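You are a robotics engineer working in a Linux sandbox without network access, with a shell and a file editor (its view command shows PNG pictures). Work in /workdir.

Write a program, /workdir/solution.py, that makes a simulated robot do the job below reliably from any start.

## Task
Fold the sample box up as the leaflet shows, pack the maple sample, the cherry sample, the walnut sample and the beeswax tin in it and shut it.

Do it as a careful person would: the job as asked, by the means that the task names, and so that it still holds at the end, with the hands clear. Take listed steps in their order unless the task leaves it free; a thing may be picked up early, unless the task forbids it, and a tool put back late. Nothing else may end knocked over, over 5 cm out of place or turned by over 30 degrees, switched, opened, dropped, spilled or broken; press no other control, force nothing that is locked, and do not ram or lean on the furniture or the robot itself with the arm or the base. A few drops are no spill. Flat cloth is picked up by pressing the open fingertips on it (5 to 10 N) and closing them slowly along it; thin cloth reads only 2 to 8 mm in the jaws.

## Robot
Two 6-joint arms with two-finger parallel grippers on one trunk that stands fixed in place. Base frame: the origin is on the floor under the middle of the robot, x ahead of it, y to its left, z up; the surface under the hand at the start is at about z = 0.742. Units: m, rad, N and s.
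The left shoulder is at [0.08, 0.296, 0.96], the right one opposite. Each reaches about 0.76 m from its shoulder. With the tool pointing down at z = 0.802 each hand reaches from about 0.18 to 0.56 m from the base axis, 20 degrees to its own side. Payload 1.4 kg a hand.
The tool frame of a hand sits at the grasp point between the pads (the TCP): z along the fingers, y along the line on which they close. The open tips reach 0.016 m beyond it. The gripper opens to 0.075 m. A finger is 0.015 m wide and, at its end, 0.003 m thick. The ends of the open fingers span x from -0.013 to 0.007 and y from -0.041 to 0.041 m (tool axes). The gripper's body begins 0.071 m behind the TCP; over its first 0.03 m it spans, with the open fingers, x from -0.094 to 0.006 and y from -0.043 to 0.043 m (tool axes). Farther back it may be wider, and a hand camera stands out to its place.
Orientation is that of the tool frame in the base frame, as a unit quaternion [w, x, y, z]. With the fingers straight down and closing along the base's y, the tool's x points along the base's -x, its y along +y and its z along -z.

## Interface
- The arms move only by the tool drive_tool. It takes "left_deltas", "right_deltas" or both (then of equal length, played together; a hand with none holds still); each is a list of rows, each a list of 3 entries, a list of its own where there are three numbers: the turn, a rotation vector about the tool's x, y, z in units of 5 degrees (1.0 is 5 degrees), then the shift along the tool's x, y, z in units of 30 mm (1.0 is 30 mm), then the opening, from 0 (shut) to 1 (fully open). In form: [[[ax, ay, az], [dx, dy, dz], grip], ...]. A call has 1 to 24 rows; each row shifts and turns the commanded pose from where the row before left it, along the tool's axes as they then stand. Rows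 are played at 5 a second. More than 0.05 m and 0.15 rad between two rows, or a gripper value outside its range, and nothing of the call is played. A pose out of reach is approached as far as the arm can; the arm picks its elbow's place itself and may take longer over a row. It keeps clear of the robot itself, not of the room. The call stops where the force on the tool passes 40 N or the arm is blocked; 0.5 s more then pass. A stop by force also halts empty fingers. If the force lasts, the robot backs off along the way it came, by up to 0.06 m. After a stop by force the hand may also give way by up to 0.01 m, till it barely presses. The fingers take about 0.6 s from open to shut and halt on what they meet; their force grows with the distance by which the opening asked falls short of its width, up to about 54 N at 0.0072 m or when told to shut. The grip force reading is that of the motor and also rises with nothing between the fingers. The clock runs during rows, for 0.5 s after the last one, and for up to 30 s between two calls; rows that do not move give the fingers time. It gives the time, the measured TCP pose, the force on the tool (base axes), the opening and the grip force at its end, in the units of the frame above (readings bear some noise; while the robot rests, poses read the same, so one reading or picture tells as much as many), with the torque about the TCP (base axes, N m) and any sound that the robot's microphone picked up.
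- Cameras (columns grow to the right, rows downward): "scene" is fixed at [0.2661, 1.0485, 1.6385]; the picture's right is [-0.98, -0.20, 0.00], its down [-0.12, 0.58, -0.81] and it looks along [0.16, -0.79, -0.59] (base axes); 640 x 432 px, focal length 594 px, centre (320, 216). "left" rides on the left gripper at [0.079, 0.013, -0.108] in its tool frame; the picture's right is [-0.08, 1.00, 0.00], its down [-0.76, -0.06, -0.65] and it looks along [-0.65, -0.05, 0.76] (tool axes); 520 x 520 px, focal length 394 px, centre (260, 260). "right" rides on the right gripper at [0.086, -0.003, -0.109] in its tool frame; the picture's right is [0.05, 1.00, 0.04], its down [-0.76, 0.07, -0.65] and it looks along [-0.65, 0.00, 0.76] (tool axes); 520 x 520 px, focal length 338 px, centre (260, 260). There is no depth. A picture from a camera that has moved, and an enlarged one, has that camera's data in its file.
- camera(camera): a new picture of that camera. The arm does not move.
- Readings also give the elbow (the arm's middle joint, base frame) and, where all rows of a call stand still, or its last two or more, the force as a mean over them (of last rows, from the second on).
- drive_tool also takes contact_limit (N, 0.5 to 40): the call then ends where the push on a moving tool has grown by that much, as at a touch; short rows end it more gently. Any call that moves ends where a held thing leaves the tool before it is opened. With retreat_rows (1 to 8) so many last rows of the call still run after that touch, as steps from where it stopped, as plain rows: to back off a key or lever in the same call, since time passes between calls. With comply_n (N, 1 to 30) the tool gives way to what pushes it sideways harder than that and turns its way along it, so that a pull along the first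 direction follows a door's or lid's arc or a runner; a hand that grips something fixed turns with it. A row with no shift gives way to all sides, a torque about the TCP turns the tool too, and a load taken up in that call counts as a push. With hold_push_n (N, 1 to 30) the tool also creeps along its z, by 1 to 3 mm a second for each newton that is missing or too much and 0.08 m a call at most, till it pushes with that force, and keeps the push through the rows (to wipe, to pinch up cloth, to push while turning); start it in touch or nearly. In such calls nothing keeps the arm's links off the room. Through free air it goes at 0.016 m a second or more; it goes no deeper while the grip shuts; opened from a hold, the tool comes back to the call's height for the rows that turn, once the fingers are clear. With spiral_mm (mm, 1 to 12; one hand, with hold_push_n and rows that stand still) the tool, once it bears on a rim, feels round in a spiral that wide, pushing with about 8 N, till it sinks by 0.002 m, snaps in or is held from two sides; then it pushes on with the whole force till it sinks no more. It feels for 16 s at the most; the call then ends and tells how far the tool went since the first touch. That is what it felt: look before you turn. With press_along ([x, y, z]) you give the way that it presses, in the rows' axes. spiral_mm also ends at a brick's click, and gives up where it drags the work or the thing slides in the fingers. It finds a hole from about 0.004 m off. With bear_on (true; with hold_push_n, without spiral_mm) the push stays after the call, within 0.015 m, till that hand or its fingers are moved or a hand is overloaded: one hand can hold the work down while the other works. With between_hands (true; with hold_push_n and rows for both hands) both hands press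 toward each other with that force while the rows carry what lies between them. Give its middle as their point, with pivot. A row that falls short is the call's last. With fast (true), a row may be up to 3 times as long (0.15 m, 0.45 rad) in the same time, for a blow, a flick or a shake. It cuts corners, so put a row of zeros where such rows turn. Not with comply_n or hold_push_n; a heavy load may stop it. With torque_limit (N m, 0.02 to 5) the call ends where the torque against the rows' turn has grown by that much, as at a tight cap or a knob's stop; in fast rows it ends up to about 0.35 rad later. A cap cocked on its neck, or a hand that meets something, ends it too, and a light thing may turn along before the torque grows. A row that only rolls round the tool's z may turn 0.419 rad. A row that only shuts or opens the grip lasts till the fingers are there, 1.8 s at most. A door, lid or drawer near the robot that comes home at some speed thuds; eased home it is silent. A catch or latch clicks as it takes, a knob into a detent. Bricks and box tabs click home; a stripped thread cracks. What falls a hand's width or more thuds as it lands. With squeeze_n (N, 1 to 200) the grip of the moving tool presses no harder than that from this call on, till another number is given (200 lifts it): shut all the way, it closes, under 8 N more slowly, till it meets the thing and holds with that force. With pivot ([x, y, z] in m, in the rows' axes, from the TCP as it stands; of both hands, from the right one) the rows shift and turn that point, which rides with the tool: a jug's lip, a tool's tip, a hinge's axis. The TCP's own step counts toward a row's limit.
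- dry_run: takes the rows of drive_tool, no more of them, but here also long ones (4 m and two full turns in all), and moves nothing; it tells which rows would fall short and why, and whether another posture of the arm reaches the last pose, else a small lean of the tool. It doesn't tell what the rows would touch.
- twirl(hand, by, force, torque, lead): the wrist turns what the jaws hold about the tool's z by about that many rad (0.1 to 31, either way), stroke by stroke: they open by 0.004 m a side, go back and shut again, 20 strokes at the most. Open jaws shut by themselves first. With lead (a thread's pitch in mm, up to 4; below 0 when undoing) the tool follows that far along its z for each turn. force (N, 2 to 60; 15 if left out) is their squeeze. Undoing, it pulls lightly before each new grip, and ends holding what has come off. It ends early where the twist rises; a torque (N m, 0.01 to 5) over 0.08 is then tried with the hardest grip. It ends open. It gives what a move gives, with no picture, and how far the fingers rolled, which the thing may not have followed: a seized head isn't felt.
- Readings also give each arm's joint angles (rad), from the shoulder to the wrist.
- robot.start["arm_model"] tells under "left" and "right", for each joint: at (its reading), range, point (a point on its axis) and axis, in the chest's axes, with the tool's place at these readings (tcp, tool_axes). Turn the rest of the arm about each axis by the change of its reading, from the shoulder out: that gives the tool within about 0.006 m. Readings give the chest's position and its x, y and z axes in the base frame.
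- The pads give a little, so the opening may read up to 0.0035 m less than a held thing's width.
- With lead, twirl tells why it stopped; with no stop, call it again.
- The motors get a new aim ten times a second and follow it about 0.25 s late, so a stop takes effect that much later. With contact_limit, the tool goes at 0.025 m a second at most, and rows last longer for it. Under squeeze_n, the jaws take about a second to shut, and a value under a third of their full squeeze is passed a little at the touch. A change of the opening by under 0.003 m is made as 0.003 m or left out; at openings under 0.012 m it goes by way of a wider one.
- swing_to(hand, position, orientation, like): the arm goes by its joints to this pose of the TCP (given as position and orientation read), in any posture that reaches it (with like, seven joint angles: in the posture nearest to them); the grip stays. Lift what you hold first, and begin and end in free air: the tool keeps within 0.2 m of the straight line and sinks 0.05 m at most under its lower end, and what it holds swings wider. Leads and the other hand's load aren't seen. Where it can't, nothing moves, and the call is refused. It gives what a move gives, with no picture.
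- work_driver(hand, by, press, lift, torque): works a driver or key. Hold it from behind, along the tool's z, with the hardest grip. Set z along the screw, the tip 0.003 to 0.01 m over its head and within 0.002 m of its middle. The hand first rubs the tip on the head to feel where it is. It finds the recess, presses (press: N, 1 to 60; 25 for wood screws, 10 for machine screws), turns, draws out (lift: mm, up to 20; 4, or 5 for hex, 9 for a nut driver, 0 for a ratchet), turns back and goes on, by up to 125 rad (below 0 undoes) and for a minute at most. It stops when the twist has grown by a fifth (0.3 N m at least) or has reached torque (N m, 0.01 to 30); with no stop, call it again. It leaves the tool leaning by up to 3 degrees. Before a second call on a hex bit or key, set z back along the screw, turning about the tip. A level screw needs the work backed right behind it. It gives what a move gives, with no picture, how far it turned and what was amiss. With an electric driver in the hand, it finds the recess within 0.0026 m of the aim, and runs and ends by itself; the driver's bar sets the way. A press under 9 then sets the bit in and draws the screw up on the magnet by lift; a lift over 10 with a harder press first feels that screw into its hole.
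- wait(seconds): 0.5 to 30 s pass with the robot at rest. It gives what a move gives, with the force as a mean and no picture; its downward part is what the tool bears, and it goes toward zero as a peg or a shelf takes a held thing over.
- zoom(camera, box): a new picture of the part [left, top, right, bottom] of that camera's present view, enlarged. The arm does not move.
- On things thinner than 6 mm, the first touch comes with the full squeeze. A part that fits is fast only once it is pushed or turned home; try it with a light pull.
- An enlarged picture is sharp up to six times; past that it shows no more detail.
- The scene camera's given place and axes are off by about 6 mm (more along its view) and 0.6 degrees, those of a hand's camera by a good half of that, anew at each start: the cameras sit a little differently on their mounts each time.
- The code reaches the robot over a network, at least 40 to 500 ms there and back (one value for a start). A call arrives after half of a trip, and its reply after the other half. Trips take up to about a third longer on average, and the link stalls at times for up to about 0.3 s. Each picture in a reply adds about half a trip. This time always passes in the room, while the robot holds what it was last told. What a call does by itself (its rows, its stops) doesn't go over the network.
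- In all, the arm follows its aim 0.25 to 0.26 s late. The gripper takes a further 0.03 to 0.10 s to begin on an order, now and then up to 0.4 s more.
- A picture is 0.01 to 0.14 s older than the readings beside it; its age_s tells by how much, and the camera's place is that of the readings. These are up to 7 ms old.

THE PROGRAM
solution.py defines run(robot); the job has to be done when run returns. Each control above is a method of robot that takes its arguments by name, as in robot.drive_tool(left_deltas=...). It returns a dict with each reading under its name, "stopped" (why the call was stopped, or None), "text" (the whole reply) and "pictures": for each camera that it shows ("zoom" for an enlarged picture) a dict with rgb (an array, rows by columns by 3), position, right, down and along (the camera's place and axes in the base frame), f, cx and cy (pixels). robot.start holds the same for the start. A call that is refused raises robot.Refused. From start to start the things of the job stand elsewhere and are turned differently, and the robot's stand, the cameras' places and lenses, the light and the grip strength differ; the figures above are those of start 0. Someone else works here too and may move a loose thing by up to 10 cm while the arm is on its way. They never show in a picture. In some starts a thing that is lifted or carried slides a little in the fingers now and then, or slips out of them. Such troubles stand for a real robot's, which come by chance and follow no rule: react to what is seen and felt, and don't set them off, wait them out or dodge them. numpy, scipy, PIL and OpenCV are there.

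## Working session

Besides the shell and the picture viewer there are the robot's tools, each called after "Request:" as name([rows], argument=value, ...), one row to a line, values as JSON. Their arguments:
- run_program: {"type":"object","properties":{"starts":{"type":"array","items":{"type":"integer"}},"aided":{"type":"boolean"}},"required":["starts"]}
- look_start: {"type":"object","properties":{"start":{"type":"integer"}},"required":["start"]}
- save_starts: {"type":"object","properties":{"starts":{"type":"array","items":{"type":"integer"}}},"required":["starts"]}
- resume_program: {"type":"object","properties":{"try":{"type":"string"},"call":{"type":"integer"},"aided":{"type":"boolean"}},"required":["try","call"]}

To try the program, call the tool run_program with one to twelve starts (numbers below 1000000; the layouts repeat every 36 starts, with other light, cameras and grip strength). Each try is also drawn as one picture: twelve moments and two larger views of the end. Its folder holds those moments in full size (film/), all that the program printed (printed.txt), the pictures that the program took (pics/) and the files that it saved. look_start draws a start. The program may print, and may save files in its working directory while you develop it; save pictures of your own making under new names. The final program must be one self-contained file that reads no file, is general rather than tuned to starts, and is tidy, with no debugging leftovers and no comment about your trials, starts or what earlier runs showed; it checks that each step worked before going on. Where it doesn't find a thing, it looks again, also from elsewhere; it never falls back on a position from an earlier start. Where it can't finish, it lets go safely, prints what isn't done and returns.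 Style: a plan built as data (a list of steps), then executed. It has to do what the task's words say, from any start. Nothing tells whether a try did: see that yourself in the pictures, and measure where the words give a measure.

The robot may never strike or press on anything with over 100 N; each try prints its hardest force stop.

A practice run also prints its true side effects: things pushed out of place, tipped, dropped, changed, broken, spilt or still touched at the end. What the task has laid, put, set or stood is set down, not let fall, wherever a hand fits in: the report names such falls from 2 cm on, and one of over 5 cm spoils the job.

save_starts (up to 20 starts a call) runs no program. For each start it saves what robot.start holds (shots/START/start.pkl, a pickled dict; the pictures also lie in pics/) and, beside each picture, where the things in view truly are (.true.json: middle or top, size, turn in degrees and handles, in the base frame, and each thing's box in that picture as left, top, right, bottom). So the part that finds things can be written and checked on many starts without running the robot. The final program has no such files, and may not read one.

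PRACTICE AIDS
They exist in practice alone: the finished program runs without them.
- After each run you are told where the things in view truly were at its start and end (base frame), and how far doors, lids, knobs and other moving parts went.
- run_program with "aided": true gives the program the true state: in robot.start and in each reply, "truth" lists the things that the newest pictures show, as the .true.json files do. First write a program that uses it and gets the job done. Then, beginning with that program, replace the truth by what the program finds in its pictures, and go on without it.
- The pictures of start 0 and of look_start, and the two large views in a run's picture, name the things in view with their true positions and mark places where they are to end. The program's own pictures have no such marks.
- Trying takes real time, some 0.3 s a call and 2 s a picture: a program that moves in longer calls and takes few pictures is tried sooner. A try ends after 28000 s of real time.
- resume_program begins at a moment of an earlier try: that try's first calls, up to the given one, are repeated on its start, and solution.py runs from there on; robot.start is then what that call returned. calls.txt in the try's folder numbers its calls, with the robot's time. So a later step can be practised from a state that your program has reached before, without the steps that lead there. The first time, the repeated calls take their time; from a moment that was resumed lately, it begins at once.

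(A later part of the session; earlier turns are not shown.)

```bash
cd /workdir && ./out 100 250 | grep -v "^    *~\|^    [a-z].*(.*)$" | sed -E 's/(fw|iw|lfe|rfe|ls|rs|wt)=(8[0-9]|9[0-9])[.0-9]* //g' | cut -c1-170
```

```text
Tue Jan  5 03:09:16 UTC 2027
/workdir/runs/100_start39
  [374] watch wt=85(80.5)[28/56] iw=94(98.6)[0/14] fit 283/382 moved [-0.  4.] 0.1 err [-6.  1.  3.] tilt 0
CHECKPOINT s13 call 374 clock 934.7
STEP 14 bring the lid within reach
slide miss [ 6. 81.] [-0.9]
   right cost 2 room 1.00 at (65 -25 2) lean 0 z (-0 0) q (37 35 103 42 89 -5) q3>79  
   left cost 0 room 1.00 at (-0 200 2) lean 0 z (-0 0) q (27 39 95 42 89 3) q3>95  
    lags [array([-2.7,  4.5,  0. ]), array([ 1.5, -1.8,  0. ])]
   right cost 18 room 1.00 at (71 12 128) lean 20 z (-24 24) q (42 11 112 36 87 -3) q3>112  
  [386] watch wt=85(80.5)[89/143] iw=94(98.6)[29/85] fit 562/817 moved [ -1. -10.] 1.3 err [-7. -0.  3.] tilt 0
slide miss [ 2.9 10. ] [-1.3]
CHECKPOINT s14 call 386 clock 969.5
   (34 s) lbe=-22.1 rbe=-24.9 box [0.401, 0.0, 0.746] 1.0 tilt 0
STEP 15 turn in the far back ear
   work cost 20 room 1.00 at (-113 124 27) lean 2 z (-4 -0) q (26 53 59 63 90 -66) q3>53  
   hold cost 27 room 1.00 at (97 -45 28) lean 30 z (-1 50) q (39 12 124 23 65 -48) q3>124 apart 35 total 47 
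  [390] watch wt=85(80.5)[62/114] iw=94(98.6)[35/63] fit 440/644 moved [0. 2.] 0.0 err [-7.  2.  3.] tilt 0
  [395] watch wt=85(80.5)[3/10] iw=94(98.6)[3/11] fit 324/424 moved [-2. -3.] 0.5 err [-7. -2.  2.] tilt 0
     l aim [-76.8  26.7  28. ] is [-64.1  35.5  24.4] F [-6.9 -0.7  3. ] push [-1.5 -2.3 -0. ] g6.2
       [ 1.9  0.5 -5.7] lbe=-22.1 rbe=144.3 box [0.398, 0.003, 0.746] 3.0 tilt 0
  [401] watch wt=85(80.5)[26/40] iw=94(98.6)[13/27] fs=88(88.6)[34/38] fbe=78(78.4)[48/60] fit 356/416 moved [-1.  5.] 0.4 err [-8.  1.  3.] tilt 0
CHECKPOINT s15 call 401 clock 1013.6
   (68 s) lbe=-22.1 rbe=78.4 box [0.399, 0.002, 0.746] 2.0 tilt 0
STEP 16 turn in the near back ear
   work cost 30 room 1.00 at (109 99 32) lean 30 z (3 -50) q (19 3 147 16 60 111) q3>104  
   hold cost 2 room 1.00 at (-20 -78 28) lean 0 z (0 1) q (29 47 68 64 88 27) q3>68 apart 43 total 32 
  [405] watch wt=85(80.5)[42/85] iw=94(98.6)[0/23] fit 328/446 moved [ 3. -1.] 0.1 err [-5.  1.  3.] tilt 0
  [410] watch wt=85(81.1)[24/39] iw=94(99.4)[11/25] fit 391/463 moved [-3. -1.] 0.3 err [-8.  2.  3.] tilt 0
     l aim [81.2 38.5 25.5] is [73.5 41.8 26.3] F [-1.1  0.9  0.7] push [ 0.9 -1.3 -1.2] g5.0
       [ 0.5 -0.7  2.7] lbe=148.3 rbe=78.2 box [0.4, 0.001, 0.746] 1.0 tilt 0
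  [416] watch wt=85(81.1)[34/50] iw=94(99.3)[15/29] ns=87(88.8)[76/104] nbe=79(79.5)[26/41] fit 481/586 moved [ 2. -0.] -0.8 err [-6.  1.  3.] tilt 0
CHECKPOINT s16 call 416 clock 1058.6
   (68 s) lbe=79.5 rbe=78.2 box [0.399, 0.0, 0.746] 2.0 tilt 0
STEP 17 start the flap
   work cost 58 room 1.00 at (98 30 28) lean 30 z (-5 50) q (50 19 116 19 71 -38) q3>69  0.9
   hold cost 0 room 1.00 at (-0 304 2) lean 0 z (-0 0) q (-1 31 110 36 89 -4) q3>106 apart 95 total 59 
    lag 0.9
  [423] watch wt=85(80.8)[20/28] iw=94(98.3)[9/17] fit 256/305 moved [ 2. -1.] -0.0 err [-4.  0.  3.] tilt 0
     r aim [98.1 41.  73.1] is [99.  34.3 66. ] F [ 0.5 -0.3 -5.8] push [ 0.2 -0.1  3.7] g2.6
10 bw=-7 lbe=79.5 lid=-1.8 lf=11.3 box [0.398, 0.003, 0.788] 2.0 tilt 3
     r aim [ 98.1  59.7 115.6] is [ 99.4  49.1 109.2] F [-0.3 -1.2 -2.6] push [0.4 1.1 2.6] g2.9
20 bw=-11.8 lbe=79.4 lid=-4.5 lf=23.6 box [0.398, 0.015, 0.835] 2.0 tilt 7
     r aim [ 98.1  85.6 154.2] is [ 99.5  72.9 146.4] F [ 5.3 -7.7 -4.6] push [0.4 1.1 2.8] g2.9
30 bw=-11.4 lbe=79.2 lid=-4.5 lf=33.2 box [0.397, 0.034, 0.879] 2.0 tilt 17
     r aim [ 98.1 117.7 187.7] is [ 99.3 104.3 181.5] F [ 3.1 -4.6 -3.4] push [0.3 1.6 2.2] g2.9
40 bw=-10.5 lbe=79 lid=-4.5 lf=43.2 box [0.396, 0.061, 0.922] 2.0 tilt 28
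  [430] lever: bw=-10.5 lbe=78.9 lid=-4.5 lf=45.5 rbe=77.8 box [0.396, 0.068, 0.93] 2.0 tilt 31
  [437] watch wt=85(80.8)[27/39] iw=94(98.3)[13/25] flap=16(16.9)[131/133] fit 426/502 moved [1. 1.] 0.6 err [-6.  0.  3.] tilt 0
CHECKPOINT s17 call 437 clock 1118.8
   (85 s) lbe=78.9 lf=16.9 rbe=77.8 box [0.402, 0.0, 0.746] 3.0 tilt 0
STEP 18 start the near wing
   work cost 37 room 0.55 at (-98 10 28) lean 20 z (4 34) q (25 57 57 60 69 114) q3>57  0
   hold cost 4 room 1.00 at (114 225 2) lean 0 z (-0 0) q (28 12 138 26 89 -41) q3>134 apart 64 total 41 
    lag 0
  [443] watch wt=85(80.8)[50/80] iw=94(98.3)[27/54] fit 345/431 moved [-0.  1.] -0.1 err [-6.  1.  3.] tilt 0
     r aim [-89.8  10.   60.5] is [-90.7   8.9  57.6] F [-9.9  3.6 -2.8] push [ 0.4 -0.5  2.4] g2.4
10 llw=8.6 lf=16.9 rbe=77.8 box [0.4, 0.0, 0.763] 3.0 tilt 9
     r aim [-76.5  10.   91.1] is [-77.6   9.   89.3] F [-9.2  3.7 -4.5] push [ 0.7 -0.6  2.4] g2.4
20 lbe=78.9 llw=17.6 lid=1.7 lf=16.9 rbe=77.8 box [0.396, 0.0, 0.78] 3.0 tilt 19
     r aim [-58.2  10.  119. ] is [-59.8   8.6 117.5] F [-7.5  3.3 -3.6] push [ 0.9 -0.7  2.4] g2.4
30 lbe=78.9 llw=26.6 lid=1.9 lf=16.9 rbe=77.8 box [0.389, -0.001, 0.795] 2.0 tilt 29
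     r aim [-35.2  10.  143.3] is [-38.    8.2 140.6] F [-0.4  0.1  0.8] push [ 1.6 -1.5  3. ] g2.4
40 lbe=78.9 llw=35.6 lid=1.8 lf=16.9 rbe=77.8 box [0.38, -0.001, 0.808] 2.0 tilt 39
  [450] lever: lbe=78.9 llw=45.3 lid=1.9 lf=16.9 rbe=77.8 box [0.367, -0.002, 0.82] 2.0 tilt 49
  [457] watch wt=85(80.8)[36/56] iw=94(98.3)[16/36] nwing=22(21.1)[56/57] fit 387/458 moved [-1. -1.] 0.8 err [-7.  1.  3.] tilt 0
CHECKPOINT s18 call 457 clock 1167.7
   (66 s) lbe=78.9 llw=21.1 lf=16.9 rbe=77.8 box [0.403, -0.002, 0.746] 3.0 tilt 0
STEP 19 start the far wing
   work cost 39 room 1.00 at (45 -78 28) lean 10 z (-17 1) q (35 27 102 43 94 32) q3>62  0.9
   hold cost 4 room 1.00 at (-114 225 2) lean 0 z (-0 0) q (13 53 71 53 89 -45) q3>67 apart 160 total 44 
    lag 0.9
  [462] watch wt=85(80.8)[56/108] iw=94(98.3)[8/50] fit 339/520 moved [ 4. -7.] 0.2 err [-3. -5.  3.] tilt 0
     r aim [ 35.5 -78.2  51.8] is [ 40.5 -71.9  46.4] F [ 1.3  2.  -4.7] push [ 0.  -1.3  4.8] g9.6
10 lid=6.7 lf=16.9 rbe=77.8 rlw=3 box [0.404, -0.002, 0.761] 4.0 tilt 4
     r aim [ 22.  -78.2  73.4] is [ 32.3 -71.9  64. ] F [ 3.1  2.3 -4.5] push [-0.4 -1.6  6.4] g10.3
20 bw=-6.1 lid=10.4 lf=16.9 rbe=77.8 rlw=6.3 wt=79.9 box [0.409, -0.002, 0.773] 4.0 tilt 8
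     r aim [  4.9 -78.2  92.4] is [ 21.4 -72.6  77.9] F [ 4.2  2.8 -7. ] push [-1.3 -1.4  7.8] g10.6
30 bw=-7 lid=12.8 lf=16.9 rbe=77.8 rlw=9.5 wt=79.6 box [0.416, -0.003, 0.782] 5.0 tilt 11
     r aim [-15.2 -78.2 108. ] is [  1.1 -74.3  94.8] F [-1.3  3.2 -4.1] push [-1.9 -1.   6.4] g12.2
40 bw=-3.5 lid=11.8 lf=16.9 rbe=77.8 rlw=14.2 wt=79.5 box [0.429, -0.006, 0.793] 7.0 tilt 17
  [469] lever: bw=-2.4 lbe=78.9 lid=12.2 lf=16.9 rbe=77.8 rlw=20.2 wt=79.5 box [0.44, -0.006, 0.804] 8.0 tilt 23
  [476] watch wt=85(80.1)[76/120] iw=94(99.0)[0/49] fwing=7(7.5)[62/62] fit 466/654 moved [ 4. -3.] 0.8 err [-4. -3.  3.] tilt 0
Traceback (most recent call last):
  File "solution.py", line 2315, in run
  File "solution.py", line 2356, in main
  File "solution.py", line 2349, in steps
  File "solution.py", line 1852, in lever
sol.Failure: the far wing stays flat
```

```bash
cd /workdir && wc -l src/*.py && cat src/ORDER && cat mk && cat src/plan.py && cat src/dev.py
```

```text
    85 src/arm.py
   222 src/carton.py
    81 src/dev.py
    60 src/dev0.py
   436 src/fold.py
     4 src/head.py
   155 src/items.py
   257 src/job.py
    88 src/job0.py
   142 src/kin.py
   167 src/pack.py
    54 src/plan.py
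   276 src/rig.py
   205 src/see.py
   110 src/space.py
   158 src/survey.py
  2500 total
kin.py see.py arm.py rig.py space.py items.py carton.py job.py survey.py fold.py pack.py plan.py
#!/bin/bash
cd /workdir/src; cat head.py $(cat ORDER) dev.py ../exp/$1.py > ../solution.py; date; [ -n "$2" ] && python3 ../tools/dry.py $3
true


# ---------------------------------------------------------------- the plan

def spots(nearers, lidwards, best, per_cm=2.5):
    """Places on the box (cost, mm nearer, mm lidward), dearer with their distance from the best one."""
    return [(per_cm * np.hypot(u - best[0], v - best[1]) / 10, u, v) for u in nearers for v in lidwards]


def walls(names, alongs, best):
    """Places at which to clasp these walls, in mm along them."""
    across = {"near side": 96.5, "far side": -96.5, "front wall": -78}
    return {name: [(abs(along - best) / 10, *((along, across[name]) if name == "front wall" else (across[name], along)))
                   for along in alongs] for name in names}


SIDES = ("near side", "far side")
ON_BASE = spots((-35, 0, 35), (15, 40, 60), (0, 0))
ON_LID = spots((-35, 0, 35), (155, 175, 200), (0, 210))
ALONG_MIDDLE = spots((0,), (50, 110, 160, 210), (0, 50), 0.4)
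ALONG_SIDE = spots((0,), (-68, -45, -20), (0, 0), 1.5)
ALONG_WING = spots((0,), (235, 252), (0, 225), 1.5)
ALONG_FLAP = spots((-40, 0, 40), (300,), (0, 300), 1.5)

# Each step: what it does, the method that does it, and that method's arguments.
PLAN = [
    ("find the blank and the things to pack", Job.look_around),
    ("set the things to pack aside", Job.clear_bench),
    ("bring the blank within reach", Job.slide, "first"),
    ("measure the arms against the blank", Job.recalibrate),
    ("start the near side", Job.prise, "near side", spots((0,), (45, 64), (0, 50), 1), spots((0,), (-68, -50), (0, -50), 1)),
    ("fold up the near side", Job.fold, "front", "near side", ALONG_SIDE, ON_BASE, 157, 78),
    ("draw the blank nearer", Job.slide, "front"),
    ("start the far side", Job.lever, "front", "far side", spots((-120, -128), (30, 50, 68), (-110, 30), 3),
     walls(["near side"], (-62, -40, -20), 0), 46),
    ("fold up the far side", Job.fold, "front", "far side", ALONG_SIDE, ON_BASE, 166, 84),
    ("set the near side upright", Job.fold, "front", "near side", ALONG_SIDE, ON_BASE, 160, 84),
    ("turn in the far front ear", Job.tuck, "front", "far front ear", ALONG_MIDDLE),
    ("turn in the near front ear", Job.tuck, "front", "near front ear", ALONG_MIDDLE),
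    ("start the front wall", Job.lever, "lid", "wall top", spots((-40, 0, 40), (-127,), (0, -127), 1), walls(SIDES, (0, 20, 40, 62), 20), 50),
    ("roll the front wall over the ears and lock it", Job.roll_front, ON_BASE),
    ("bring the lid within reach", Job.slide, "back"),
    ("turn in the far back ear", Job.tuck, "lid", "far back ear", walls(["near side", "front wall"], (-45, -20), 0)),
    ("turn in the near back ear", Job.tuck, "lid", "near back ear", walls(["far side", "front wall"], (-45, -20), 0)),
    ("start the flap", Job.lever, "front", "flap", spots((-40, 0, 40), (304, 312), (0, 300), 1), walls(SIDES, (-30, 0, 30, 55), 30), 42),
    ("start the near wing", Job.lever, "front", "near wing", spots((114, 122), (200, 225, 250), (105, 215), 2),
     walls(["far side"], (-45, -20, 10, 40), 20), 50),
    ("start the far wing", Job.lever, "front", "far wing", spots((-114, -122), (200, 225, 250), (-105, 215), 2),
     walls(["near side", "front wall"], (-45, 0, 45), 45), 50),
    ("fold in the near wing", Job.fold, "lid", "near wing", ALONG_WING, ON_LID, 177, 88),
    ("fold in the far wing", Job.fold, "lid", "far wing", ALONG_WING, ON_LID, 177, 88),
    ("fold in the flap", Job.fold, "lid", "flap", ALONG_FLAP, ON_LID, 135, 62),
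    ("start the back wall", Job.lever, "front", "back wall", spots((-40, 0, 40), (112, 120), (0, 105), 1), walls(SIDES, (-55, -30), -55), 50),
]


import copy, pickle, time, os, traceback
np.set_printoptions(precision=1,suppress=True,linewidth=200)
class Spy:
    """Logs every call."""
    def __init__(s,robot):
        s.robot=robot; s.start=robot.start; s.Refused=robot.Refused; s.log=[]; s.n=0; s.tag=''; s.last=robot.start; s.truth={}; s.job=None
    def __getattr__(s,name):
        f=getattr(s.robot,name)
        def call(**kw):
            s.n+=1
            r=f(**kw)
            if 'clock' in r:
                if r.get('truth'): s.truth={t['name'].replace('sample box ',''):t for t in r['truth']}
                s.last=r; s.log.append(dict(kind='move',box=angles(s),n=s.n,tag=s.tag,grip={h:a.grip for h,a in s.job.rig.arms.items()} if s.job else None,load={h:a.load for h,a in s.job.rig.arms.items()} if s.job else None,sent={h:a.sent.copy() for h,a in s.job.rig.arms.items()} if s.job else None,aim={h:a.aim.copy() for h,a in s.job.rig.arms.items()} if s.job else None,r={k:v for k,v in r.items() if k not in('pictures','truth')}))
                extra=[l for l in r['text'].split('\n') if not l.startswith(('left_','right_','clock','chest','left joints','right joints','stops so far'))]
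                if extra: print('   [%d]'%s.n,' | '.join(extra)[:300])
            for k,p in (r.get('pictures') or {}).items():
                if r.get('truth'): s.truth={t['name'].replace('sample box ',''):t for t in r['truth']}
                s.log.append(dict(kind='pic',n=s.n,cam=kw.get('camera',k),tag=s.tag,pic=p,truth=s.truth,r={k:v for k,v in s.last.items() if k not in('pictures','truth')}))
            return r
        return call
def angles(spy):
    T=spy.truth; b=T.get('sample box')
    return ' '.join('%s=%g'%(''.join(w[0] for w in n.split()) if n!='lid' else 'lid',t['now']) for n,t in sorted(T.items()) if 'now' in t and abs(t['now'])>1.5)+(' box %s %s tilt %s'%(b['centre'],b['yaw'],b['tilt']) if b else '')
def checkpoint(job,name):
    spy=job.rig.robot; job.rig.robot=None
    pickle.dump((job,spy.n,spy.start),open('ck_%s.pkl'%name,'wb')); job.rig.robot=spy
    print('CHECKPOINT',name,'call',spy.n,'clock',spy.last['clock'])
def restore(spy,path,later=None):
    import glob
    job,n,start=pickle.load(open(glob.glob('/workdir/runs/'+path.replace('/','*/ck_')+'.pkl')[0],'rb'))
    job.rig.robot=spy; job.rig.reply=spy.start if 'clock' in spy.start else job.rig.reply; spy.last=job.rig.reply; spy.start=start; spy.n=n; spy.job=job
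    for k,v in Job(type('R',(),dict(start=start))).__dict__.items(): job.__dict__.setdefault(k,v)
    for a in job.rig.arms.values(): a.__dict__.setdefault('adrift',False)
    if later:
        r,n=later.split(':'); spy.n=int(n); e=[e for e in pickle.load(open(glob.glob('/workdir/runs/'+r+'*/log.pkl')[0],'rb'))['log'] if e['kind']=='move' and e['n']<=int(n)][-1]
        job.rig.reply=spy.last=e['r']
        for h,a in job.rig.arms.items(): a.sent=e['sent'][h]; a.aim=e['aim'][h]; a.grip=e.get('grip',{}).get(h,min(1,e['r'][h+'_finger_gap']/.075)); a.load=e.get('load',{}).get(h,np.zeros(6))
    return job
def run(robot):
    spy=Spy(robot)
    try: main(spy)
    except Exception: traceback.print_exc(file=_sys.stdout)
    finally:
        pickle.dump(dict(start=spy.start,log=spy.log),open('log.pkl','wb'))
        print(' '*2400)


def tname(c,n):
    n=n.replace('near','right' if c.near>0 else 'left').replace('far','left' if c.near>0 else 'right')
    return n.replace('wing','lid wing').replace('flap','lid flap')
def short(n): return ''.join(w[0] for w in n.split()) if ' ' in n and 'wing' not in n else n.replace('ear ','').replace('ar ','')
def report(job,views,before,unsure,reach,tally):
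    spy=job.rig.robot; c=job.carton; T={}
    for e in [e for e in spy.log if e['kind']=='pic'][-len(views):]: T.update(e['truth'])
    spy.log.append(dict(kind='watch',n=spy.n,before=before,after=copy.deepcopy(c),places=[v.place for v in views],hidden=[np.packbits(v.hidden) for v in views],unsure=unsure,reach=reach,truth=T))
    out=[]
    for n,a in c.angles.items():
        t=T.get(tname(c,n),{}).get('now')
        if n in (unsure or {}) or (t is not None and abs(t-a)>3): out.append('%s=%.0f(%s)[%d/%d]'%(short(n),a,t,*tally[n]))
    d=difference(before[0].place,c.place); b=T.get('sample box')
    print('  [%d] watch'%spy.n,' '.join(out),'fit %d/%d'%tuple(sum(tally.values())),'moved',(d[:2]*1000).round(),'%.1f'%np.degrees(d[5]),*(('err',((c.place[:3,3]-b['centre'])*1000).round(),'tilt',b['tilt']) if b else ()))
def peek(job,cam='scene',tag=''):
    spy=job.rig.robot; spy.tag=tag
    if cam=='scene': c=job.carton.corners(); job.rig.look_scene(np.vstack([c,c+0.05*EZ]))
    else: spy.camera(camera=cam)
    spy.tag=''; print(f'  [{spy.n}] {tag}:',angles(spy))
def mm(job,p): return (apply(inverse(job.carton.place),p)*1000*(job.carton.near,1,1)).round(1)
def dirn(job,f): return (job.carton.place[:3,:3].T@f*(job.carton.near,1,1)).round(1)
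def s1(job,h,tip=None,tag=''):
    rig=job.rig; tip=TIP if tip is None else tip
    print('   ',tag,h[0],'aim',mm(job,apply(rig.aim(h),tip)),'is',mm(job,apply(rig.tool(h),tip)),'F',dirn(job,rig.reply[h+'_force']),'push',dirn(job,rig.push(h,tip)),'g%.1f'%(rig.gap(h)*1000))
def true_angle(job,n): return job.rig.robot.truth.get(tname(job.carton,n),{}).get('now')
def steps(job,first,last=None):
    for k,(words,action,*args) in list(enumerate(PLAN))[first:last]:
        t=time.time(); print('STEP',k,words); action(job,*args); checkpoint(job,'s%d'%k); print('   (%.0f s)'%(time.time()-t),angles(job.rig.robot))
def tell(job,what,o,more=''):
    T=o.poses[min(1,len(o.poses)-1)]; f=lambda v:'('+' '.join('%.0f'%x for x in v)+')'
    if job.carton: print('   %s cost %.0f room %.2f at %s lean %.0f z %s q %s q3>%.0f %s'%(what,o.cost,o.room,f(mm(job,apply(T,TIP))),np.degrees(np.arccos(min(1,-T[2,2]))),f(dirn(job,T[:3,2]*100)[:2]),f(np.degrees(o.postures[0])),np.degrees(min(q[2] for q in o.postures)),more),o.detail if isinstance(o.detail,(int,float)) else '')
```

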